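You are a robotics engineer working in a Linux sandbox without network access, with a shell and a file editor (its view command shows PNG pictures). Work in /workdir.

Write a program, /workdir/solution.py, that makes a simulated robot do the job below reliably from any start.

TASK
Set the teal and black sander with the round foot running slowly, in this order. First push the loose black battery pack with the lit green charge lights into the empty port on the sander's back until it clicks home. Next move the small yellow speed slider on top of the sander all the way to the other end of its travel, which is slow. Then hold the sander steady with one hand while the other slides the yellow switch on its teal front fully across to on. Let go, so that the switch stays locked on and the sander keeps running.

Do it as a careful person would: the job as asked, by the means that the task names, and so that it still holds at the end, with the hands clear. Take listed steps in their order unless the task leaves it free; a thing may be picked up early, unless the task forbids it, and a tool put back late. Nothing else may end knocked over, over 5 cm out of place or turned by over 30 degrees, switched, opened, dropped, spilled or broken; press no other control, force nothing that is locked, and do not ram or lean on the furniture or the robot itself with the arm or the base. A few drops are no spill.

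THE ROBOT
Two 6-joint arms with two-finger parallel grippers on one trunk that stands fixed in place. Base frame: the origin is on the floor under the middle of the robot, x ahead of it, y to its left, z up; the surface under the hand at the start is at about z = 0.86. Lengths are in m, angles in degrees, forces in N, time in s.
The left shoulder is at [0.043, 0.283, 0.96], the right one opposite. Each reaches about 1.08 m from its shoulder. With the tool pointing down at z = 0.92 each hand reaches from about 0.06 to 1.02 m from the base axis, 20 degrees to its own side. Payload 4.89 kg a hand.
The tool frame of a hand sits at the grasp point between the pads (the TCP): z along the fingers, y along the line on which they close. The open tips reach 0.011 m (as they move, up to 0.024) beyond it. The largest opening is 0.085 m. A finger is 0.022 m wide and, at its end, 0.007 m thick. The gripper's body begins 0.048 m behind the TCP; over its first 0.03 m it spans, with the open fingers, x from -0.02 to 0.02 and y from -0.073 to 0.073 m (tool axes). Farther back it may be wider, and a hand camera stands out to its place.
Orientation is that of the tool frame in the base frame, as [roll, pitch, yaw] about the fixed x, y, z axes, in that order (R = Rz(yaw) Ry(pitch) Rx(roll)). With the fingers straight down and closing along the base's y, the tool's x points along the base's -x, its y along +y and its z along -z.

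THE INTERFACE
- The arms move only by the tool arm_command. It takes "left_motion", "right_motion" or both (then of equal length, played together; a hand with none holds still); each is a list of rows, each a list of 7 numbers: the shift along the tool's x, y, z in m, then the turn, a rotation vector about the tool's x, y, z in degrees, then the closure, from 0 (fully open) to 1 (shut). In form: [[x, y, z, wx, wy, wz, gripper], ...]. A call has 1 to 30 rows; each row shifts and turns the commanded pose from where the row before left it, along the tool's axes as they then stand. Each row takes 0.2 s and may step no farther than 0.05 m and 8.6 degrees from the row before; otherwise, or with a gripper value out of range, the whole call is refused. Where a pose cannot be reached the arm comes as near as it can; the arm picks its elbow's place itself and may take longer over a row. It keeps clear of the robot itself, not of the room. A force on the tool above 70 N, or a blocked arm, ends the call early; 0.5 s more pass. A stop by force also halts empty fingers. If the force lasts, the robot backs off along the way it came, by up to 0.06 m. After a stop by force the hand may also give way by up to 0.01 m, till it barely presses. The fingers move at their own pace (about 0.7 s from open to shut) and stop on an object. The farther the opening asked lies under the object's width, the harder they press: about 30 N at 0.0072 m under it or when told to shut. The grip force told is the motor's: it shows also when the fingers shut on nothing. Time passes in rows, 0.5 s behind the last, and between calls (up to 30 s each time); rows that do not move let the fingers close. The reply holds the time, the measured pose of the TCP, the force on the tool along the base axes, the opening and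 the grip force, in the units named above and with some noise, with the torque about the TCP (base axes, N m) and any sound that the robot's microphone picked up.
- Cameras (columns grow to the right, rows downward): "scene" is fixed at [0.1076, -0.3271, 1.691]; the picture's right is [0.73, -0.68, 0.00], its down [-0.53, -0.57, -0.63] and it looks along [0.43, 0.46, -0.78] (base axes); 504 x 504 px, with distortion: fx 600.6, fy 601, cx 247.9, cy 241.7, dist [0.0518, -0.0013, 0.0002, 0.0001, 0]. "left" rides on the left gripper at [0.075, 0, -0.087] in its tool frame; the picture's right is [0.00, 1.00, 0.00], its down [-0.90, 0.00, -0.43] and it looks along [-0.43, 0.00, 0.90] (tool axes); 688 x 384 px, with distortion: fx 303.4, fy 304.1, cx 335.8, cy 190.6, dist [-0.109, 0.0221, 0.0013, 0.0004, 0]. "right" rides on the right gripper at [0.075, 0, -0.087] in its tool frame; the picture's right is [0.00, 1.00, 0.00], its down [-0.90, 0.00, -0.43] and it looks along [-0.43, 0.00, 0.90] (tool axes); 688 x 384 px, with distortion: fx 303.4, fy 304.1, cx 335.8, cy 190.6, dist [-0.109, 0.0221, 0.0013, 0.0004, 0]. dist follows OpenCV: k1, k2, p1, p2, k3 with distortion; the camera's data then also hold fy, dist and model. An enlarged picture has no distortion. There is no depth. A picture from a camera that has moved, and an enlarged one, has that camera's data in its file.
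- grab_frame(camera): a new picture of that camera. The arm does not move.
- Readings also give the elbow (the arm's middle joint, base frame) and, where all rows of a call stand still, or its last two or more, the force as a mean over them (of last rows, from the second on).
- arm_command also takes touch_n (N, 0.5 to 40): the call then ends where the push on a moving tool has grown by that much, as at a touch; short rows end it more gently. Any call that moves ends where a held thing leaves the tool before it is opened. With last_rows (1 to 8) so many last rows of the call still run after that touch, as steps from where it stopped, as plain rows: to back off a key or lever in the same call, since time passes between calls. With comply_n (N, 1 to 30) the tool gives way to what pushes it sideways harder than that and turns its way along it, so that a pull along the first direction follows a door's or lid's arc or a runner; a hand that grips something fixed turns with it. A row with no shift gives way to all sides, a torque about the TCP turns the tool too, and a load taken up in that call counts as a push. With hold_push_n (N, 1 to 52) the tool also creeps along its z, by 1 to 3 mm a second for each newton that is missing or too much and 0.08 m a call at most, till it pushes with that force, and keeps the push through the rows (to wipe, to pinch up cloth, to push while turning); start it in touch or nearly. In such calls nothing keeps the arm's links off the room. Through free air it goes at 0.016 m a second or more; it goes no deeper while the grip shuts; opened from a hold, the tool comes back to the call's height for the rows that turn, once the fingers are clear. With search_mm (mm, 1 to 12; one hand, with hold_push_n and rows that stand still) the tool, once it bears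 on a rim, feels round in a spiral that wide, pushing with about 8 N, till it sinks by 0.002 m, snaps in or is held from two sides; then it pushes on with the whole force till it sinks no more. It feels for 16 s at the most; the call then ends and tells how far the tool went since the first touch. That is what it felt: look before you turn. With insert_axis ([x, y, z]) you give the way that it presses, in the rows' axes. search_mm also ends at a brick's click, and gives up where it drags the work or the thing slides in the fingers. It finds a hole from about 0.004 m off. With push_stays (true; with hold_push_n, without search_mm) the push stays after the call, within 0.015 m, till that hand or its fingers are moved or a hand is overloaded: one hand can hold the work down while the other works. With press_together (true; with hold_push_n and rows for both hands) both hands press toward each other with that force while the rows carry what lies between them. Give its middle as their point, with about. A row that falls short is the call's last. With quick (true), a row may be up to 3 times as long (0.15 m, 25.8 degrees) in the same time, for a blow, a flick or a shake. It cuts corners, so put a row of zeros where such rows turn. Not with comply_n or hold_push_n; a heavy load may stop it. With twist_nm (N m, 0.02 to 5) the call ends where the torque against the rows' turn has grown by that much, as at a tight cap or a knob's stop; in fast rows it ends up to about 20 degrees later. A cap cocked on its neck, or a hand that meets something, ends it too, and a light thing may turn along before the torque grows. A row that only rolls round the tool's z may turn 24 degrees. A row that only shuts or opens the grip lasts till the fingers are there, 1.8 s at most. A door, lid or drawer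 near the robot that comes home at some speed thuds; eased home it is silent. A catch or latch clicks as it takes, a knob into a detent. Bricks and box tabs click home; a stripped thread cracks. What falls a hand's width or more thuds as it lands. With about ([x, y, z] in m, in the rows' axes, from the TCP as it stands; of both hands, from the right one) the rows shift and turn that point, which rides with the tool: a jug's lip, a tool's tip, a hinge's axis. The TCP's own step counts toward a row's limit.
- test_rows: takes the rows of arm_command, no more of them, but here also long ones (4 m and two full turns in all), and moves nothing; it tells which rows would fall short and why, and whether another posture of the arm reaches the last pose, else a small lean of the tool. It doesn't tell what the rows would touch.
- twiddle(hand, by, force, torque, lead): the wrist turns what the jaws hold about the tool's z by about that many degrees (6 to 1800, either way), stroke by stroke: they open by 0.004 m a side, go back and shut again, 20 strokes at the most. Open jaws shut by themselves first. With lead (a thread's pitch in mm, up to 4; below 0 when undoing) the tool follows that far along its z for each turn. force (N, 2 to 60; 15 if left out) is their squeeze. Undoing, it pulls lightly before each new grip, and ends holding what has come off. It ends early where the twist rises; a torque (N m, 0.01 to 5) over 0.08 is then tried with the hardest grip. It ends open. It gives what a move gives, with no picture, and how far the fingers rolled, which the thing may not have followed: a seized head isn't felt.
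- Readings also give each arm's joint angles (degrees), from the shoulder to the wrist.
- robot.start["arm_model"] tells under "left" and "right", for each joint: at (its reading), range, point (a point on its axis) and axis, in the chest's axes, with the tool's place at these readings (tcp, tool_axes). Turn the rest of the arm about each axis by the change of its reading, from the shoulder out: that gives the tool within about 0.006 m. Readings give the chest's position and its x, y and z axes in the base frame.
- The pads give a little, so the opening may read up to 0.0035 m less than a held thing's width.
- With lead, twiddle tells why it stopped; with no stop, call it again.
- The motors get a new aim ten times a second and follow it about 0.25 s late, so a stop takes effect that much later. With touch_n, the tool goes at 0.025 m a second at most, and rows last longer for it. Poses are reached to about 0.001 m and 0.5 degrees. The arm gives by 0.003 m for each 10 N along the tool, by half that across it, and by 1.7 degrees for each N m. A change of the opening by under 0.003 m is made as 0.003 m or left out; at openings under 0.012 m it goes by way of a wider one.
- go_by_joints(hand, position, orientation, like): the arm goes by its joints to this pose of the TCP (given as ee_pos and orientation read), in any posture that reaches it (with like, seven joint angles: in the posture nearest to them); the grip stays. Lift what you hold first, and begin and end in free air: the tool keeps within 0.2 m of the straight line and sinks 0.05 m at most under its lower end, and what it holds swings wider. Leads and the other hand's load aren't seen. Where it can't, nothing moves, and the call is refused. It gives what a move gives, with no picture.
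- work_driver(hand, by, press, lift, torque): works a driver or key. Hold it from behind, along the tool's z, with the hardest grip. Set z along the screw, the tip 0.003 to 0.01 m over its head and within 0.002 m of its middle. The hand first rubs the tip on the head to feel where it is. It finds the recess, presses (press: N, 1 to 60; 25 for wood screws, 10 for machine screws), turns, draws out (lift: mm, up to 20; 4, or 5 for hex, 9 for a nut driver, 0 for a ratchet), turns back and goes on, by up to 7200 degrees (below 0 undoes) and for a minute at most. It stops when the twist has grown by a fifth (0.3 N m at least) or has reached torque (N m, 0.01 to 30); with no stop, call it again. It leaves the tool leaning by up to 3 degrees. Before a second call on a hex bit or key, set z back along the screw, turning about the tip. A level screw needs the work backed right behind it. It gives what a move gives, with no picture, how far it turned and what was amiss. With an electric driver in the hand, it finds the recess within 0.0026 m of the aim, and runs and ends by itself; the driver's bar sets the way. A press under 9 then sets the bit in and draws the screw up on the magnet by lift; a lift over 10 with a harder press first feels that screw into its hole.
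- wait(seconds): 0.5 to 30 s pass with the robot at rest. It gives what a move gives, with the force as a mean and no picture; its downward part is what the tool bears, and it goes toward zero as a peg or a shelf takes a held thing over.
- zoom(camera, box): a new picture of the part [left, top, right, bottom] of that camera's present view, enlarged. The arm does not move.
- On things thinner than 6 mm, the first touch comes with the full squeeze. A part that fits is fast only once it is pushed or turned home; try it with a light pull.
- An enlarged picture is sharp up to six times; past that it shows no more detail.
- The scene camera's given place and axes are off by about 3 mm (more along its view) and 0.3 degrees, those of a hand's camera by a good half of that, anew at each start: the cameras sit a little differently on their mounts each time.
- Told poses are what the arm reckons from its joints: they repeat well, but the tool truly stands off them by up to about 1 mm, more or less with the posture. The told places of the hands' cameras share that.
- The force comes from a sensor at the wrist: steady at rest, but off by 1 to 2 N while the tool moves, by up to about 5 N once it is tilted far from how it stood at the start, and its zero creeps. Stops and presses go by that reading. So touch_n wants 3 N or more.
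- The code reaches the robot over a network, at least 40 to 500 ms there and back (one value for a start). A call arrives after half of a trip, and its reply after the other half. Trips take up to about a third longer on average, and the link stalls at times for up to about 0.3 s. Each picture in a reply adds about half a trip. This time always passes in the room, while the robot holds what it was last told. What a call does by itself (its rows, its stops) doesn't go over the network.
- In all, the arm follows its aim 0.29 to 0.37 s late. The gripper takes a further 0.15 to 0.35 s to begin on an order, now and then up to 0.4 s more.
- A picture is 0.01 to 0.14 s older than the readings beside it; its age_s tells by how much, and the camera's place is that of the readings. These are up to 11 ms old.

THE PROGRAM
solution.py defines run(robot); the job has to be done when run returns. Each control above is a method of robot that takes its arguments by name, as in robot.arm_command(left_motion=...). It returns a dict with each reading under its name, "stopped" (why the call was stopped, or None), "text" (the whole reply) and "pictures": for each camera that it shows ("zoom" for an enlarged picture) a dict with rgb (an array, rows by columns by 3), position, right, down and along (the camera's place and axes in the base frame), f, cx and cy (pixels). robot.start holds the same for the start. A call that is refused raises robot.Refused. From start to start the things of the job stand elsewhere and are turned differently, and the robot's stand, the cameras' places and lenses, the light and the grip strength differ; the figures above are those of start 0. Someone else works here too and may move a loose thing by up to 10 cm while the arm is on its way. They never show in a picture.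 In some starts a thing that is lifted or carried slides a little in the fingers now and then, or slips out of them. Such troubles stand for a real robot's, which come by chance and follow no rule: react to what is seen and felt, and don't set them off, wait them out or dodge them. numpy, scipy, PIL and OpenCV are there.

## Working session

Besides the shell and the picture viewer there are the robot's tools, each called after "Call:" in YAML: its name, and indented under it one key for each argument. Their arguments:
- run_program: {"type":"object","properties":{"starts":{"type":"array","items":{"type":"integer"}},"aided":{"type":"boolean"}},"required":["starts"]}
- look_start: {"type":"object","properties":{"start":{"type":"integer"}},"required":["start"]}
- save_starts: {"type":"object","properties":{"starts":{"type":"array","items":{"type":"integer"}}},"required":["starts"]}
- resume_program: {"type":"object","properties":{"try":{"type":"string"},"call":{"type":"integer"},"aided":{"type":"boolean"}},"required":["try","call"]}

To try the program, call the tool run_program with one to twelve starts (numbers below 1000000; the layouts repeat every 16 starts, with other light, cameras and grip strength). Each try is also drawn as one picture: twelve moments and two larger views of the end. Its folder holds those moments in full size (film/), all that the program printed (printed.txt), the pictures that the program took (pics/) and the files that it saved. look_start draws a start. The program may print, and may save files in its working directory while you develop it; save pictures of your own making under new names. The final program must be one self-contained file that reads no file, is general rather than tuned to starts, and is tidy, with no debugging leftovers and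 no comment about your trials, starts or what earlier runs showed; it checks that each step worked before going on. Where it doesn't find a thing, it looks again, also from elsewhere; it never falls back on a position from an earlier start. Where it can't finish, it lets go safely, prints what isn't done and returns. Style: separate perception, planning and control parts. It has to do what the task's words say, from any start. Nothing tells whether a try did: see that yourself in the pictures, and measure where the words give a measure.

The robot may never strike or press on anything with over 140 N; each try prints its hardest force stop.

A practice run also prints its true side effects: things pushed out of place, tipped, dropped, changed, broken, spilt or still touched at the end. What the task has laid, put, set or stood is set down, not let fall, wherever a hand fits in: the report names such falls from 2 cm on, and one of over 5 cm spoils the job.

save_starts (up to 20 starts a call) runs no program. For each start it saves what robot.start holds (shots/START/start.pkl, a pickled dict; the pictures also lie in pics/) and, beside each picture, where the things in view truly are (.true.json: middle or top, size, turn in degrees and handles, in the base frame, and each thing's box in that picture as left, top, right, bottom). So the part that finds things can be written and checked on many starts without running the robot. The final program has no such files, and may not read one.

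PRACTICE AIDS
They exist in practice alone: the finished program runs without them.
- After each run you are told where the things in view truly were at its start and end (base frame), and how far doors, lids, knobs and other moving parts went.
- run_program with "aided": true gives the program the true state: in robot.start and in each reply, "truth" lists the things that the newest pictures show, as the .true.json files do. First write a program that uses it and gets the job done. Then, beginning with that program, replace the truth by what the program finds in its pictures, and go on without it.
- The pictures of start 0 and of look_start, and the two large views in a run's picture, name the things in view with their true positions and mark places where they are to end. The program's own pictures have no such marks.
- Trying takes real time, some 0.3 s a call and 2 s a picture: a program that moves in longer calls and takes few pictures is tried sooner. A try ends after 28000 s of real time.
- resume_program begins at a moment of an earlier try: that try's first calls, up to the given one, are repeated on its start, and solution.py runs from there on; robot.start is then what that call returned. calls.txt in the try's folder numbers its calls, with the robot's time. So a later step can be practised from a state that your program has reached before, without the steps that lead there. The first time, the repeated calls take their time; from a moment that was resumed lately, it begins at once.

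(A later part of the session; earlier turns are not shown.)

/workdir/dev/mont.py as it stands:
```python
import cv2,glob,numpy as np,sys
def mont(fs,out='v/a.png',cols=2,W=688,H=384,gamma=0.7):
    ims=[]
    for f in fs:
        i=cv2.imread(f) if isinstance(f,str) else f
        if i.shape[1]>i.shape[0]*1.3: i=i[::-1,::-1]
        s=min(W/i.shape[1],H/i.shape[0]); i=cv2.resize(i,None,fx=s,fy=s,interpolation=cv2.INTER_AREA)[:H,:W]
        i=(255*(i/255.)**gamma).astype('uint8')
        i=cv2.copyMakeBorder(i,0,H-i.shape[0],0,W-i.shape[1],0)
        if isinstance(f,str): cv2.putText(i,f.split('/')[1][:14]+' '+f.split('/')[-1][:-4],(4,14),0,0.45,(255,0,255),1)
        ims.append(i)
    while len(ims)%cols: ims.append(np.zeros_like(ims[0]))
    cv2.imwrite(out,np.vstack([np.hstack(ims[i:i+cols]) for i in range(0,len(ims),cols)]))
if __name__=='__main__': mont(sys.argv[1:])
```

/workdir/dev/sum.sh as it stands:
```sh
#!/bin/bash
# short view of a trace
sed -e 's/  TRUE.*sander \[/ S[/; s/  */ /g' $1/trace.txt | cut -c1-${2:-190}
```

Call:
run_program:
  starts: [100,101,102,103,104,105,106,107,108,109,110,111]

```text
start 100: the program ran to its end; ended at 152 s after 69 calls; force stops 0; side effects: none; picture: runs/023_start100/film.png
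truly, at the start (base frame, m): sander middle [0.695, -0.009, 0.929], turned -106.0 degrees; sander speed slider middle [0.682, -0.013, 1.002], slid to 0.014 (shut 0.0, open 0.014); sander switch middle [0.624, 0.018, 0.947], slid to 0.0 (shut 0.0, open 0.014); new sanding disc middle [0.65, -0.19, 0.861], turned 90.0 degrees; new sanding disc middle [0.8, -0.19, 0.861], turned 90.0 degrees; used sanding disc middle [0.663, 0.0, 0.861], turned 74.0 degrees; battery pack middle [0.45, 0.0, 0.882], turned 90.0 degrees; varnished door middle [0.725, 0.335, 0.869], turned 90.0 degrees
truly, at the end (base frame, m): sander middle [0.695, -0.01, 0.929], turned -106.0 degrees; sander speed slider middle [0.686, 0.0, 1.002], slid to 0.0 (shut 0.0, open 0.014); sander switch middle [0.62, 0.004, 0.947], slid to 0.014 (shut 0.0, open 0.014); new sanding disc middle [0.65, -0.19, 0.861], turned 90.0 degrees; varnished door middle [0.725, 0.335, 0.869], turned 90.0 degrees
truly, parts that move: sander speed slider slides from 0 (shut) to 14 (open) mm: 14 at the start, -0 to 14 on the way, 0 at the end; sander switch slides from 0 (shut) to 14 (open) mm: 0 at the start, 0 to 14 on the way, 14 at the end; heat gun switch slides from 0 (shut) to 24 (open) mm: 0 at the start, 0 to 0 on the way, 0 at the end
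The sander runs slowly.

start 101: the program ran to its end; ended at 210 s after 84 calls; force stops 0; side effects: disc new was pushed out of place; picture: runs/023_start101/film.png
truly, at the start (base frame, m): sander middle [0.639, 0.067, 0.929], turned -70.0 degrees; sander speed slider middle [0.631, 0.056, 1.002], slid to 0.014 (shut 0.0, open 0.014); sander switch middle [0.566, 0.047, 0.947], slid to 0.0 (shut 0.0, open 0.014); varnished door middle [0.675, 0.385, 0.869], turned 90.0 degrees; new sanding disc middle [0.6, -0.14, 0.861], turned 90.0 degrees; used sanding disc middle [0.608, 0.055, 0.861], turned 110.0 degrees; new sanding disc middle [0.75, -0.14, 0.861], turned 90.0 degrees; battery pack middle [0.4, 0.05, 0.882], turned 90.0 degrees
truly, at the end (base frame, m): sander middle [0.639, 0.067, 0.929], turned -69.0 degrees; sander speed slider middle [0.627, 0.069, 1.002], slid to 0.0 (shut 0.0, open 0.014); sander switch middle [0.571, 0.033, 0.947], slid to 0.014 (shut 0.0, open 0.014); varnished door middle [0.675, 0.385, 0.869], turned 90.0 degrees; new sanding disc middle [0.642, -0.192, 0.861], turned 66.0 degrees; battery pack middle [0.688, 0.085, 0.934], turned 111.0 degrees; used sanding disc middle [0.608, 0.055, 0.861], turned 111.0 degrees
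truly, parts that move: sander speed slider slides from 0 (shut) to 14 (open) mm: 14 at the start, -0 to 14 on the way, 0 at the end; sander switch slides from 0 (shut) to 14 (open) mm: 0 at the start, 0 to 14 on the way, 14 at the end
While pushing the battery home: stopped in row 2 (left hand): the force on the tool changed by as much as was asked; the commanded pose now lies on the row's line, as far along as the tool got
The sander runs slowly.

start 102: the program ran to its end; ended at 160 s after 68 calls; force stops 0; side effects: none; picture: runs/023_start102/film.png
truly, at the start (base frame, m): sander middle [0.631, 0.001, 0.929], turned -59.0 degrees; sander speed slider middle [0.626, -0.011, 1.002], slid to 0.014 (shut 0.0, open 0.014); sander switch middle [0.563, -0.032, 0.947], slid to 0.0 (shut 0.0, open 0.014); varnished door middle [0.675, 0.335, 0.869], turned 90.0 degrees; battery pack middle [0.4, 0.0, 0.882], turned 90.0 degrees; used sanding disc middle [0.603, -0.016, 0.861], turned 121.0 degrees; new sanding disc middle [0.6, -0.19, 0.861], turned 90.0 degrees
truly, at the end (base frame, m): sander middle [0.632, 0.002, 0.929], turned -59.0 degrees; sander speed slider middle [0.619, 0.002, 1.002], slid to 0.0 (shut 0.0, open 0.014); sander switch middle [0.571, -0.043, 0.947], slid to 0.014 (shut 0.0, open 0.014); new sanding disc middle [0.6, -0.19, 0.861], turned 90.0 degrees; varnished door middle [0.675, 0.335, 0.869], turned 90.0 degrees; battery pack middle [0.676, 0.029, 0.934], turned 121.0 degrees
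truly, parts that move: sander speed slider slides from 0 (shut) to 14 (open) mm: 14 at the start, -0 to 14 on the way, 0 at the end; sander switch slides from 0 (shut) to 14 (open) mm: 0 at the start, 0 to 14 on the way, 14 at the end; heat gun switch slides from 0 (shut) to 24 (open) mm: 0 at the start, 0 to 0 on the way, 0 at the end
The sander runs slowly.

start 103: the program ran to its end; ended at 154 s after 71 calls; force stops 0; side effects: none; picture: runs/023_start103/film.png
truly, at the start (base frame, m): sander middle [0.588, -0.065, 0.929], turned -112.0 degrees; sander speed slider middle [0.575, -0.068, 1.002], slid to 0.014 (shut 0.0, open 0.014); sander switch middle [0.52, -0.031, 0.947], slid to 0.0 (shut 0.0, open 0.014); new sanding disc middle [0.55, -0.24, 0.861], turned 90.0 degrees; varnished door middle [0.625, 0.285, 0.869], turned 90.0 degrees; used sanding disc middle [0.557, -0.053, 0.861], turned 68.0 degrees; new sanding disc middle [0.7, -0.24, 0.861], turned 90.0 degrees; battery pack middle [0.35, -0.05, 0.882], turned 90.0 degrees; heat gun middle [0.825, -0.042, 0.949], turned -65.0 degrees
truly, at the end (base frame, m): sander middle [0.589, -0.065, 0.929], turned -111.0 degrees; sander speed slider middle [0.581, -0.055, 1.002], slid to 0.0 (shut 0.0, open 0.014); sander switch middle [0.516, -0.044, 0.947], slid to 0.014 (shut 0.0, open 0.014); new sanding disc middle [0.55, -0.24, 0.861], turned 90.0 degrees; varnished door middle [0.625, 0.285, 0.869], turned 90.0 degrees; battery pack middle [0.637, -0.084, 0.934], turned 68.0 degrees; new sanding disc middle [0.7, -0.24, 0.861], turned 90.0 degrees; used sanding disc middle [0.558, -0.053, 0.861], turned 69.0 degrees
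truly, parts that move: sander speed slider slides from 0 (shut) to 14 (open) mm: 14 at the start, -0 to 14 on the way, 0 at the end; sander switch slides from 0 (shut) to 14 (open) mm: 0 at the start, 0 to 14 on the way, 14 at the end; heat gun switch slides from 0 (shut) to 24 (open) mm: 0 at the start, 0 to 0 on the way, 0 at the end
The sander runs slowly.

start 104: the program ran to its end; ended at 171 s after 70 calls; force stops 0; side effects: none; picture: runs/023_start104/film.png
truly, at the start (base frame, m): sander middle [0.586, -0.019, 0.929], turned -99.0 degrees; sander speed slider middle [0.574, -0.024, 1.002], slid to 0.014 (shut 0.0, open 0.014); sander switch middle [0.512, -0.001, 0.947], slid to 0.0 (shut 0.0, open 0.014); new sanding disc middle [0.55, -0.19, 0.861], turned 90.0 degrees; battery pack middle [0.35, 0.0, 0.882], turned 90.0 degrees; used sanding disc middle [0.553, -0.014, 0.861], turned 81.0 degrees; varnished door middle [0.625, 0.335, 0.869], turned 90.0 degrees
truly, at the end (base frame, m): sander middle [0.586, -0.019, 0.929], turned -98.0 degrees; sander speed slider middle [0.577, -0.01, 1.002], slid to 0.0 (shut 0.0, open 0.014); sander switch middle [0.511, -0.014, 0.947], slid to 0.014 (shut 0.0, open 0.014); varnished door middle [0.625, 0.335, 0.869], turned 90.0 degrees; new sanding disc middle [0.55, -0.19, 0.861], turned 90.0 degrees; new sanding disc middle [0.7, -0.19, 0.861], turned 90.0 degrees; battery pack middle [0.638, -0.026, 0.934], turned 82.0 degrees; used sanding disc middle [0.554, -0.014, 0.861], turned 82.0 degrees
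truly, parts that move: sander speed slider slides from 0 (shut) to 14 (open) mm: 14 at the start, -0 to 14 on the way, 0 at the end; sander switch slides from 0 (shut) to 14 (open) mm: 0 at the start, 0 to 14 on the way, 14 at the end; heat gun switch slides from 0 (shut) to 24 (open) mm: 0 at the start, 0 to 0 on the way, 0 at the end
The sander runs slowly.

start 105: the program ran to its end; ended at 155 s after 72 calls; force stops 0; side effects: none; picture: runs/023_start105/film.png
truly, at the start (base frame, m): sander middle [0.598, 0.076, 0.929], turned -84.0 degrees; sander speed slider middle [0.588, 0.068, 1.002], slid to 0.014 (shut 0.0, open 0.014); sander switch middle [0.522, 0.076, 0.947], slid to 0.0 (shut 0.0, open 0.014); new sanding disc middle [0.55, -0.14, 0.861], turned 90.0 degrees; new sanding disc middle [0.7, -0.14, 0.861], turned 90.0 degrees; varnished door middle [0.625, 0.385, 0.869], turned 90.0 degrees; used sanding disc middle [0.565, 0.073, 0.861], turned 96.0 degrees; battery pack middle [0.35, 0.05, 0.882], turned 90.0 degrees; heat gun middle [0.825, 0.058, 0.949], turned -65.0 degrees
truly, at the end (base frame, m): sander middle [0.599, 0.076, 0.929], turned -84.0 degrees; sander speed slider middle [0.587, 0.082, 1.002], slid to 0.0 (shut 0.0, open 0.014); sander switch middle [0.524, 0.06, 0.947], slid to 0.014 (shut 0.0, open 0.014); varnished door middle [0.625, 0.385, 0.869], turned 90.0 degrees; new sanding disc middle [0.55, -0.14, 0.861], turned 90.0 degrees; battery pack middle [0.65, 0.082, 0.934], turned 96.0 degrees; used sanding disc middle [0.566, 0.072, 0.861], turned 96.0 degrees; new sanding disc middle [0.7, -0.14, 0.861], turned 90.0 degrees
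truly, parts that move: sander speed slider slides from 0 (shut) to 14 (open) mm: 14 at the start, -0 to 14 on the way, 0 at the end; sander switch slides from 0 (shut) to 14 (open) mm: 0 at the start, 0 to 14 on the way, 14 at the end; heat gun switch slides from 0 (shut) to 24 (open) mm: 0 at the start, 0 to 0 on the way, 0 at the end
The sander runs slowly.

start 106: the program ran to its end; ended at 192 s after 82 calls; force stops 0; side effects: none; picture: runs/023_start106/film.png
truly, at the start (base frame, m): sander middle [0.642, -0.016, 0.929], turned -95.0 degrees; sander speed slider middle [0.63, -0.022, 1.002], slid to 0.014 (shut 0.0, open 0.014); sander switch middle [0.567, -0.003, 0.947], slid to 0.0 (shut 0.0, open 0.014); new sanding disc middle [0.6, -0.19, 0.861], turned 90.0 degrees; battery pack middle [0.4, 0.0, 0.882], turned 90.0 degrees; used sanding disc middle [0.609, -0.013, 0.861], turned 85.0 degrees; new sanding disc middle [0.75, -0.19, 0.861], turned 90.0 degrees; varnished door middle [0.675, 0.335, 0.869], turned 90.0 degrees
truly, at the end (base frame, m): sander middle [0.643, -0.016, 0.929], turned -94.0 degrees; sander speed slider middle [0.632, -0.008, 1.002], slid to 0.0 (shut 0.0, open 0.014); sander switch middle [0.567, -0.017, 0.947], slid to 0.014 (shut 0.0, open 0.014); varnished door middle [0.675, 0.335, 0.869], turned 90.0 degrees; new sanding disc middle [0.626, -0.194, 0.861], turned 97.0 degrees
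truly, parts that move: sander speed slider slides from 0 (shut) to 14 (open) mm: 14 at the start, -0 to 14 on the way, 0 at the end; sander switch slides from 0 (shut) to 14 (open) mm: 0 at the start, 0 to 14 on the way, 14 at the end; heat gun switch slides from 0 (shut) to 24 (open) mm: 0 at the start, 0 to 0 on the way, 0 at the end
While pushing the battery home: stopped in row 27 (right hand): the force on the tool changed by as much as was asked; the commanded pose now lies on the row's line, as far along as the tool got
The sander runs slowly.

start 107: the program ran to its end; ended at 146 s after 69 calls; force stops 0; side effects: none; picture: runs/023_start107/film.png
truly, at the start (base frame, m): sander middle [0.696, -0.011, 0.929], turned -92.0 degrees; sander speed slider middle [0.685, -0.018, 1.002], slid to 0.014 (shut 0.0, open 0.014); sander switch middle [0.621, -0.002, 0.947], slid to 0.0 (shut 0.0, open 0.014); battery pack middle [0.45, 0.0, 0.882], turned 90.0 degrees; new sanding disc middle [0.65, -0.19, 0.861], turned 90.0 degrees; used sanding disc middle [0.663, -0.01, 0.861], turned 88.0 degrees; varnished door middle [0.725, 0.335, 0.869], turned 90.0 degrees; new sanding disc middle [0.8, -0.19, 0.861], turned 90.0 degrees
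truly, at the end (base frame, m): sander middle [0.697, -0.012, 0.929], turned -91.0 degrees; sander speed slider middle [0.686, -0.005, 1.002], slid to 0.0 (shut 0.0, open 0.014); sander switch middle [0.621, -0.017, 0.947], slid to 0.014 (shut 0.0, open 0.014); new sanding disc middle [0.65, -0.19, 0.861], turned 90.0 degrees; varnished door middle [0.725, 0.335, 0.869], turned 90.0 degrees
truly, parts that move: sander speed slider slides from 0 (shut) to 14 (open) mm: 14 at the start, -0 to 14 on the way, 0 at the end; sander switch slides from 0 (shut) to 14 (open) mm: 0 at the start, 0 to 14 on the way, 14 at the end
The sander runs slowly.

start 108: the program ran to its end; ended at 181 s after 84 calls; force stops 0; side effects: none; picture: runs/023_start108/film.png
truly, at the start (base frame, m): sander middle [0.603, 0.0, 0.929], turned -90.0 degrees; sander speed slider middle [0.592, -0.007, 1.002], slid to 0.014 (shut 0.0, open 0.014); sander switch middle [0.528, 0.007, 0.947], slid to 0.0 (shut 0.0, open 0.014); varnished door middle [0.625, 0.335, 0.869], turned 90.0 degrees; new sanding disc middle [0.55, -0.19, 0.861], turned 90.0 degrees; battery pack middle [0.35, 0.0, 0.882], turned 90.0 degrees; heat gun switch middle [0.85, 0.02, 1.044], slid to 0.0 (shut 0.0, open 0.024); used sanding disc middle [0.57, 0.0, 0.861], turned 90.0 degrees
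truly, at the end (base frame, m): sander middle [0.604, 0.0, 0.929], turned -90.0 degrees; sander speed slider middle [0.593, 0.006, 1.002], slid to 0.0 (shut 0.0, open 0.014); sander switch middle [0.529, -0.008, 0.947], slid to 0.014 (shut 0.0, open 0.014); varnished door middle [0.625, 0.335, 0.869], turned 90.0 degrees; new sanding disc middle [0.55, -0.19, 0.861], turned 90.0 degrees; new sanding disc middle [0.7, -0.19, 0.861], turned 90.0 degrees; battery pack middle [0.656, 0.0, 0.934], turned 90.0 degrees
truly, parts that move: sander speed slider slides from 0 (shut) to 14 (open) mm: 14 at the start, -0 to 14 on the way, 0 at the end; sander switch slides from 0 (shut) to 14 (open) mm: 0 at the start, 0 to 14 on the way, 14 at the end; heat gun switch slides from 0 (shut) to 24 (open) mm: 0 at the start, 0 to 0 on the way, 0 at the end
While pushing the battery home: stopped in row 16 (right hand): the force on the tool changed by as much as was asked; the commanded pose now lies on the row's line, as far along as the tool got
The sander runs slowly.

start 109: the program ran to its end; ended at 143 s after 69 calls; force stops 0; side effects: none; picture: runs/023_start109/film.png
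truly, at the start (base frame, m): sander middle [0.634, 0.036, 0.929], turned -111.0 degrees; sander speed slider middle [0.621, 0.034, 1.002], slid to 0.014 (shut 0.0, open 0.014); sander switch middle [0.566, 0.07, 0.947], slid to 0.0 (shut 0.0, open 0.014); new sanding disc middle [0.6, -0.14, 0.861], turned 90.0 degrees; varnished door middle [0.675, 0.385, 0.869], turned 90.0 degrees; used sanding disc middle [0.603, 0.048, 0.861], turned 69.0 degrees; new sanding disc middle [0.75, -0.14, 0.861], turned 90.0 degrees; battery pack middle [0.4, 0.05, 0.882], turned 90.0 degrees; heat gun switch middle [0.9, 0.07, 1.044], slid to 0.0 (shut 0.0, open 0.024); heat gun middle [0.875, 0.058, 0.949], turned -65.0 degrees
truly, at the end (base frame, m): sander middle [0.634, 0.036, 0.929], turned -111.0 degrees; sander speed slider middle [0.626, 0.046, 1.002], slid to 0.0 (shut 0.0, open 0.014); sander switch middle [0.561, 0.056, 0.947], slid to 0.014 (shut 0.0, open 0.014); varnished door middle [0.675, 0.385, 0.869], turned 90.0 degrees; new sanding disc middle [0.6, -0.14, 0.861], turned 90.0 degrees; used sanding disc middle [0.603, 0.047, 0.861], turned 69.0 degrees; battery pack middle [0.683, 0.017, 0.934], turned 69.0 degrees
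truly, parts that move: sander speed slider slides from 0 (shut) to 14 (open) mm: 14 at the start, -0 to 14 on the way, 0 at the end; sander switch slides from 0 (shut) to 14 (open) mm: 0 at the start, 0 to 14 on the way, 14 at the end; heat gun switch slides from 0 (shut) to 24 (open) mm: 0 at the start, 0 to 0 on the way, 0 at the end
The sander runs slowly.

start 110: the program ran to its end; ended at 231 s after 99 calls; force stops 0; side effects: none; picture: runs/023_start110/film.png
truly, at the start (base frame, m): sander middle [0.653, 0.0, 0.929], turned -90.0 degrees; sander speed slider middle [0.642, -0.007, 1.002], slid to 0.014 (shut 0.0, open 0.014); sander switch middle [0.578, 0.007, 0.947], slid to 0.0 (shut 0.0, open 0.014); new sanding disc middle [0.6, -0.19, 0.861], turned 90.0 degrees; varnished door middle [0.675, 0.335, 0.869], turned 90.0 degrees; battery pack middle [0.4, 0.0, 0.882], turned 90.0 degrees; used sanding disc middle [0.62, 0.0, 0.861], turned 90.0 degrees; new sanding disc middle [0.75, -0.19, 0.861], turned 90.0 degrees
truly, at the end (base frame, m): sander middle [0.654, 0.0, 0.929], turned -90.0 degrees; sander speed slider middle [0.643, 0.006, 1.002], slid to 0.0 (shut 0.0, open 0.014); sander switch middle [0.578, -0.008, 0.947], slid to 0.014 (shut 0.0, open 0.014); new sanding disc middle [0.616, -0.192, 0.861], turned 93.0 degrees; varnished door middle [0.675, 0.335, 0.869], turned 90.0 degrees
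truly, parts that move: sander speed slider slides from 0 (shut) to 14 (open) mm: 14 at the start, -0 to 14 on the way, 0 at the end; sander switch slides from 0 (shut) to 14 (open) mm: 0 at the start, 0 to 14 on the way, 14 at the end
While pushing the battery home: stopped in row 2 (right hand): the force on the tool changed by as much as was asked; the commanded pose now lies on the row's line, as far along as the tool got
While pushing the battery home: stopped in row 24 (right hand): the force on the tool changed by as much as was asked; the commanded pose now lies on the row's line, as far along as the tool got
The sander runs slowly.

start 111: the program ran to its end; ended at 149 s after 68 calls; force stops 0; side effects: none; picture: runs/023_start111/film.png
truly, at the start (base frame, m): sander middle [0.653, 0.0, 0.929], turned -90.0 degrees; sander speed slider middle [0.642, -0.007, 1.002], slid to 0.014 (shut 0.0, open 0.014); sander switch middle [0.578, 0.007, 0.947], slid to 0.0 (shut 0.0, open 0.014); new sanding disc middle [0.6, -0.19, 0.861], turned 90.0 degrees; varnished door middle [0.675, 0.335, 0.869], turned 90.0 degrees; new sanding disc middle [0.75, -0.19, 0.861], turned 90.0 degrees; used sanding disc middle [0.62, 0.0, 0.861], turned 90.0 degrees; battery pack middle [0.4, 0.0, 0.882], turned 90.0 degrees; heat gun middle [0.875, 0.008, 0.949], turned -65.0 degrees
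truly, at the end (base frame, m): sander middle [0.654, 0.0, 0.929], turned -89.0 degrees; sander speed slider middle [0.643, 0.007, 1.002], slid to 0.0 (shut 0.0, open 0.014); sander switch middle [0.578, -0.008, 0.947], slid to 0.014 (shut 0.0, open 0.014); new sanding disc middle [0.6, -0.19, 0.861], turned 90.0 degrees; varnished door middle [0.675, 0.335, 0.869], turned 90.0 degrees; new sanding disc middle [0.75, -0.19, 0.861], turned 90.0 degrees
truly, parts that move: sander speed slider slides from 0 (shut) to 14 (open) mm: 14 at the start, -0 to 14 on the way, 0 at the end; sander switch slides from 0 (shut) to 14 (open) mm: 0 at the start, 0 to 14 on the way, 14 at the end
The sander runs slowly.
```

```bash
cd /workdir && for s in 101 106 110; do echo == $s; dev/sum.sh runs/023_start$s 140 | grep -B3 -A16 "###.*While" | grep -v -e park -e PICT -e TEST -e find_sander; done; python3 dev/mont.py $(ls runs/023_start101/pics/*right.png | sed -n '2p;4p') $(ls runs/023_start106/pics/*right.png | sed -n '2p;5p')
```

```text
== 101
 follow S [0.6077, 0.0546, 0.8618] yaw 20.38 tilt [0.0, 0.0] k [-7.3, 6.7] (True, True) sup 0.87
 13 41.1 seat_battery/carry_over_seat/move l [0.5738, -0.1129, 0.9112] [179.9, 0.0, -159.7] F[-1.6, 0.9, 1.4] o0.0619 
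 14 42.4 seat_battery/carry_over_seat/move l [0.5749, -0.1137, 0.9113] [179.9, 0.0, -159.7] F[-0.3, -0.4, -3.6] o0.0619 stopped in row 2 (le
### While pushing the battery home: stopped in row 2 (left hand): the force on the tool changed by as much as was asked; the commanded pose 
 15 43.7 let_go/put_battery_down/feel l [0.5747, -0.1136, 0.9112] [179.9, 0.0, -159.7] F[-0.1, 0.4, -2.4] o0.0619 stopped in row 2 (left han
 16 45.7 let_go/withdraw/set_opening l [0.5747, -0.1136, 0.9112] [179.9, 0.0, -159.7] F[-0.2, 0.3, -0.4] o0.0853 
 17 49.4 let_go/withdraw/move l [0.5745, -0.1133, 1.0807] [179.9, 0.0, -159.7] F[-0.2, 0.7, 0.2] o0.0853 
 20 59.4 survey/move r [0.5399, -0.05, 1.1696] [180.0, 0.0, -180.0] F[0.0, 0.4, 0.3] o0.0853 
 find_battery B [0.5724, -0.113, 0.8846] yaw 19.98 tilt [-0.0, 0.0] k [0.0, 0.0] (False, False) sup 0.88
 23 66.5 choose_roles/move r [0.45, -0.32, 1.1699] [180.0, 0.0, -180.0] F[-0.1, -0.3, -0.1] o0.0853 
 24 72.7 seat_battery/pick_battery/move l [0.5711, -0.1132, 0.9551] [179.9, -0.1, -160.4] F[0.0, 0.1, 0.1] o0.0853 
 follow B [0.5746, -0.114, 0.881] yaw 20.52 tilt [0.0, 0.0] k [0.0, 0.0] (False, False) sup 0.70
 26 77.2 seat_battery/pick_battery/move l [0.5743, -0.1153, 0.8921] [179.9, -0.2, -159.4] F[0.2, 0.4, 0.4] o0.0853 
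 27 80.1 seat_battery/pick_battery/set_opening l [0.5741, -0.1152, 0.8921] [179.9, -0.1, -159.4] F[0.6, 0.5, 0.8] o0.0619 
== 106
 fingertips_seen B [0.4502, 0.3211, 1.1694] yaw -180.00 tilt [-0.1, -0.0] k [0.0, 0.0] (False, False) sup 0.86
 follow S [0.6099, -0.014, 0.8607] yaw -4.36 tilt [-0.0, 0.0] k [-6.1, 7.7] (True, True) sup 0.85
 12 34.0 seat_battery/carry_over_seat/move r [0.521, -0.1655, 0.9118] [179.9, 0.2, 175.8] F[1.7, -0.8, 1.3] o0.062 stopped in row 27 (right 
### While pushing the battery home: stopped in row 27 (right hand): the force on the tool changed by as much as was asked; the commanded pos
 13 35.2 let_go/put_battery_down/feel r [0.5209, -0.1655, 0.9118] [179.9, 0.2, 175.8] F[0.4, 0.0, 0.8] o0.062 stopped in row 2 (right hand):
 14 37.3 let_go/withdraw/set_opening r [0.5209, -0.1655, 0.9119] [179.9, 0.2, 175.8] F[0.2, -0.3, 0.1] o0.085 
 15 41.0 let_go/withdraw/move r [0.5198, -0.166, 1.0801] [179.9, 0.2, 175.8] F[0.0, 0.1, -0.2] o0.085 
 18 49.0 survey/move r [0.5405, -0.0505, 1.1703] [179.9, -0.2, 179.8] F[0.1, 0.2, 0.2] o0.085 
 find_battery B [0.519, -0.164, 0.8837] yaw -4.68 tilt [0.0, 0.0] k [0.0, 0.0] (False, False) sup 0.84
 21 56.5 seat_battery/pick_battery/move r [0.5188, -0.1643, 0.9543] [179.9, 0.0, 175.6] F[0.5, -0.1, -0.2] o0.085 
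 follow B [0.5195, -0.1657, 0.8824] yaw -4.32 tilt [-0.0, 0.0] k [0.0, 0.0] (False, False) sup 0.82
 23 60.9 seat_battery/pick_battery/move r [0.521, -0.1657, 0.893] [179.9, 0.0, 175.6] F[0.1, -0.0, 0.1] o0.085 
 24 63.1 seat_battery/pick_battery/set_opening r [0.5209, -0.1658, 0.893] [179.9, 0.0, 175.6] F[0.0, -0.2, 0.3] o0.062 
== 110
 fingertips_seen B [0.4515, 0.3195, 1.17] yaw -180.00 tilt [-0.0, -0.0] k [0.0, 0.0] (False, False) sup 0.85
 follow S [0.6215, -0.0016, 0.8596] yaw 0.12 tilt [-0.0, -0.0] k [-7.0, 7.7] (False, True) sup 0.82
 12 25.7 seat_battery/carry_over_seat/move r [0.3989, -0.0002, 0.8995] [-179.9, -0.1, -179.6] F[-0.7, -0.8, -3.8] o0.0619 stopped in row 2 (
### While pushing the battery home: stopped in row 2 (right hand): the force on the tool changed by as much as was asked; the commanded pose
 13 27.4 let_go/put_battery_down/feel r [0.3996, 0.001, 0.8933] [180.0, 0.0, -179.5] F[-0.4, 0.3, -2.7] o0.0619 stopped in row 5 (right hand
 14 29.3 let_go/withdraw/set_opening r [0.3996, 0.001, 0.8933] [-179.9, 0.0, -179.6] F[-0.6, -0.0, 0.1] o0.0851 
 15 33.3 let_go/withdraw/move r [0.399, 0.0, 1.08] [-179.9, 0.0, -179.6] F[-0.4, -0.4, 0.4] o0.0851 
 18 42.3 survey/move r [0.5404, -0.0501, 1.1699] [179.9, 0.0, 180.0] F[-0.3, -0.0, 0.3] o0.0851 
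 find_battery B [0.3996, 0.0004, 0.8795] yaw 0.19 tilt [-0.0, 0.0] k [0.0, 0.0] (False, False) sup 0.79
 21 50.3 seat_battery/pick_battery/move r [0.3997, -0.0001, 0.9503] [179.9, 0.0, 180.0] F[0.0, -0.2, -0.7] o0.0851 
 follow B [0.4002, 0.0013, 0.8815] yaw 0.20 tilt [-0.0, -0.0] k [0.0, 0.0] (False, False) sup 0.73
 23 54.5 seat_battery/pick_battery/move r [0.3997, 0.0008, 0.8927] [-179.6, -0.1, -179.5] F[-0.6, -0.7, 0.1] o0.0851 
 24 56.6 seat_battery/pick_battery/set_opening r [0.3997, 0.0007, 0.8929] [-179.7, -0.2, -179.5] F[-0.6, -0.9, 0.6] o0.0619 
--
 fingertips_seen B [0.4514, 0.3198, 1.17] yaw -180.00 tilt [-0.0, -0.0] k [0.0, 0.0] (False, False) sup 0.86
 follow S [0.6214, -0.0014, 0.8597] yaw 0.18 tilt [-0.0, -0.0] k [-7.0, 7.7] (False, True) sup 0.84
 27 67.5 seat_battery/carry_over_seat/move r [0.5112, -0.1509, 0.9124] [-179.8, 0.3, 180.0] F[-1.8, -0.7, 1.5] o0.0619 stopped in row 24 (ri
### While pushing the battery home: stopped in row 24 (right hand): the force on the tool changed by as much as was asked; the commanded pos
 28 68.7 let_go/put_battery_down/feel r [0.511, -0.1508, 0.9124] [-179.8, 0.3, 180.0] F[-0.3, -0.9, 1.7] o0.0619 stopped in row 2 (right han
 29 70.9 let_go/withdraw/set_opening r [0.511, -0.1508, 0.9124] [-179.8, 0.3, 180.0] F[-0.4, -1.1, 0.8] o0.0851 
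 30 74.6 let_go/withdraw/move r [0.5106, -0.1509, 1.0799] [-179.8, 0.3, 180.0] F[-0.9, -0.6, -0.2] o0.0851 
 33 82.6 survey/move r [0.5396, -0.0502, 1.1704] [180.0, 0.0, -179.9] F[0.0, -0.3, 0.5] o0.0851 
 find_battery B [0.5081, -0.1508, 0.8834] yaw -0.55 tilt [0.0, 0.0] k [0.0, 0.0] (False, False) sup 0.91
 36 90.3 seat_battery/pick_battery/move r [0.5084, -0.1504, 0.9542] [-180.0, 0.0, 179.6] F[-0.1, -0.6, 0.3] o0.0851 
 follow B [0.5079, -0.151, 0.8817] yaw -0.33 tilt [0.0, 0.0] k [0.0, 0.0] (False, False) sup 0.73
 38 94.8 seat_battery/pick_battery/move r [0.5083, -0.1508, 0.8927] [-180.0, -0.1, 179.6] F[-0.2, -0.4, 0.2] o0.0851 
 39 96.9 seat_battery/pick_battery/set_opening r [0.5083, -0.1508, 0.8929] [-180.0, -0.1, 179.6] F[-0.1, -0.6, 0.6] o0.0619 
```

View /workdir/v/a.png

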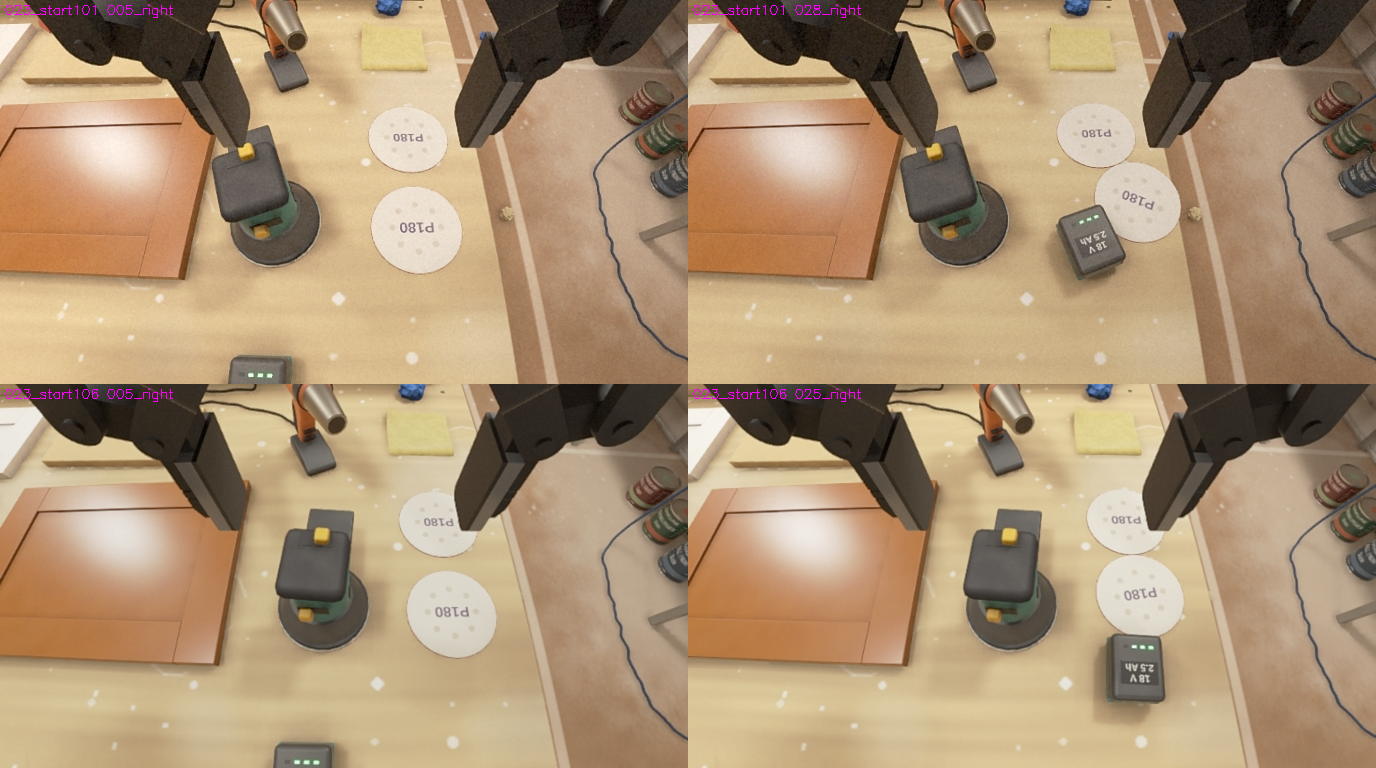

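```bash
cd /workdir && cat mk.sh && wc -l src/* && cat src/a_head.py src/c_plan.py
```

```text
#!/bin/bash
cd /workdir; cat src/a_head.py src/b_percep.py src/c_plan.py src/d_ctrl.py > solution.py
if [ "$1" != final ]; then cat src/z_dev.py >> solution.py; fi
python3 -c "import ast;exec(open('solution.py').read())" && wc -l solution.py
   63 src/a_head.py
  379 src/b_percep.py
   96 src/c_plan.py
  423 src/d_ctrl.py
   53 src/z_dev.py
 1014 total
"""Set the sander running slowly: seat its battery, set the speed slider, switch it on.

Perception fits models of the sander and the battery to their outlines in the hand cameras'
pictures, planning turns the fitted poses into hand poses, and control carries the steps out
and checks each one by sound, force and sight.
"""
import itertools
import math
from dataclasses import dataclass, field, replace

import cv2
import numpy as np
from scipy.spatial import ConvexHull
from scipy.spatial.transform import Rotation

HANDS = ("left", "right")
BENCH_Z = 0.86
FULL_OPENING = 0.085


# ======================================================================================
# Geometry
# ======================================================================================

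def turn(axis, degrees):
    return Rotation.from_euler(axis, degrees, degrees=True).as_matrix()


class Pose:
    """A rigid frame, given by its origin p and its axes R."""

    def __init__(self, p, R=np.eye(3)):
        self.p, self.R = np.array(p, float), np.array(R, float)

    def __matmul__(self, other):
        return Pose(self.at(other.p), self.R @ other.R)

    def at(self, points):
        return self.p + np.asarray(points) @ self.R.T

    def local(self, points):
        return (np.asarray(points) - self.p) @ self.R

    def inverse(self):
        return Pose(-self.p @ self.R, self.R.T)

    def shifted(self, x=0.0, y=0.0, z=0.0):
        """The frame moved along its own axes."""
        return Pose(self.at([x, y, z]), self.R)

    def raised(self, height):
        return Pose(self.p + [0.0, 0.0, height], self.R)

    def gap(self, other):
        """Distance in m and angle in degrees to another frame."""
        angle = Rotation.from_matrix(self.R.T @ other.R).magnitude()
        return float(np.linalg.norm(other.p - self.p)), math.degrees(angle)

    @property
    def yaw(self):
        return math.degrees(math.atan2(self.R[1, 0], self.R[0, 0]))


# ======================================================================================
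# Planning
# ======================================================================================

DOWN = np.diag([-1.0, 1.0, -1.0])       # fingers down, camera on the robot's side
FROM_FRONT = turn("y", -60) @ DOWN      # fingers pointing ahead and down
PARKED = {"left": Pose([0.45, 0.32, 1.17], DOWN), "right": Pose([0.45, -0.32, 1.17], DOWN)}
SURVEY_POSES = [Pose(place, DOWN) for place in (
    [0.54, -0.05, 1.17], [0.38, -0.03, 1.15], [0.66, -0.08, 1.17], [0.48, 0.06, 1.20],
    [0.56, -0.22, 1.17], [0.27, -0.10, 1.17])]

GRASP_HEIGHT = 0.011                    # TCP above the battery's middle
CARRY_HEIGHT = 0.018                    # battery above the bench
CARRY_END = np.array([0.06, -0.135])    # where the battery leaves the bench, in the sander's frame
HOVER = 0.02                            # battery above its seat
STRADDLE = 0.032                        # opening that takes a knob loosely between the tips
TIP_LENGTH = 0.0225                     # fingertips beyond the TCP when the jaws are narrow


def battery_grasp(battery):
    """From above, across its width, with the camera on the robot's side."""
    yaw = (battery.pose.yaw + 90.0) % 180.0 - 90.0
    return Pose(battery.pose.p, turn("z", yaw) @ DOWN).raised(GRASP_HEIGHT)


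def on_sander(sander, place, axes=DOWN):
    return sander.pose @ Pose(place, axes)


def front_hold(sander):
    return on_sander(sander, CAP_CENTRE - [0.02, 0.0, 0.0], FROM_FRONT)


def top_hold(sander):
    return on_sander(sander, CAP_CENTRE + [0.012, 0.0, 0.006])


def at_knob(sander, knob, place):
    """The fingertips on either side of a knob that is at that place in its slot."""
    if knob == SLIDER:
        cap_top = CAP_CENTRE[2] + CAP_SIZE[2] / 2
        tips = on_sander(sander, [KNOB_PLACES[knob][0], place, cap_top + 0.004])
    else:
        tips = on_sander(sander, KNOB_PLACES[knob] + [-0.0005, place, -0.002], FROM_FRONT)
    return tips.shifted(z=-TIP_LENGTH)


def carry_way(sander, hand):
    """Low over the bench and round the sander's front, to the right of its port."""
    start = sander.pose.local(hand.p)
    radius, end_radius = np.hypot(*start[:2]), np.hypot(*CARRY_END)
    angle, end_angle = (math.atan2(y, x) % (2 * math.pi) for x, y in (start[:2], CARRY_END))
    count = math.ceil((end_angle - angle) / 0.3) if angle < end_angle - 0.6 else 1
    way = []
    for share in np.linspace(0, 1, count + 1)[1:]:
        r = max(radius + share * (end_radius - radius), end_radius)
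        a = angle + share * (end_angle - angle)
        way.append(on_sander(sander, [r * math.cos(a), r * math.sin(a), start[2]]))
    return way


def seating(sander, held):
    """The hand pose that puts the battery, as it lies in the hand, on its seat."""
    same_way_round = held.R[0, 0] < 0
    seat = sander.pose @ SEAT @ Pose([0, 0, 0], turn("z", 0 if same_way_round else 180))
    return seat @ held.inverse()


def beside_seat(sander, held):
    """From here the battery goes straight sideways till it is over its seat."""
    over = seating(sander, held).raised(HOVER)
    return Pose(over.p + sander.pose.R @ [0.002, -0.12, 0.0], over.R)


def lies_on_port(sander, battery):
    return np.linalg.norm(battery.pose.p - sander.pose.at(SEAT.p)) < 0.04


def role_choices(sander):
    """(top hand, front hand): by preference the front hand is the one that the sander faces."""
    choices = [("right", "left"), ("left", "right")]
    return choices[::-1] if sander.pose.yaw > 7.0 else choices


def key_poses(sander, top, front):
    """The poses in which the arms stretch farthest or come nearest to each other."""
    held = Pose([0.0, 0.0, GRASP_HEIGHT], DOWN)
    return [(front, PARKED[front]),
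            (top, beside_seat(sander, held)),
            (top, seating(sander, held).raised(HOVER)),
            (front, front_hold(sander).shifted(z=-0.11)),
            (front, front_hold(sander)),
            (top, top_hold(sander)),
            (front, at_knob(sander, SWITCH, 0.0).shifted(z=-0.07))]
```

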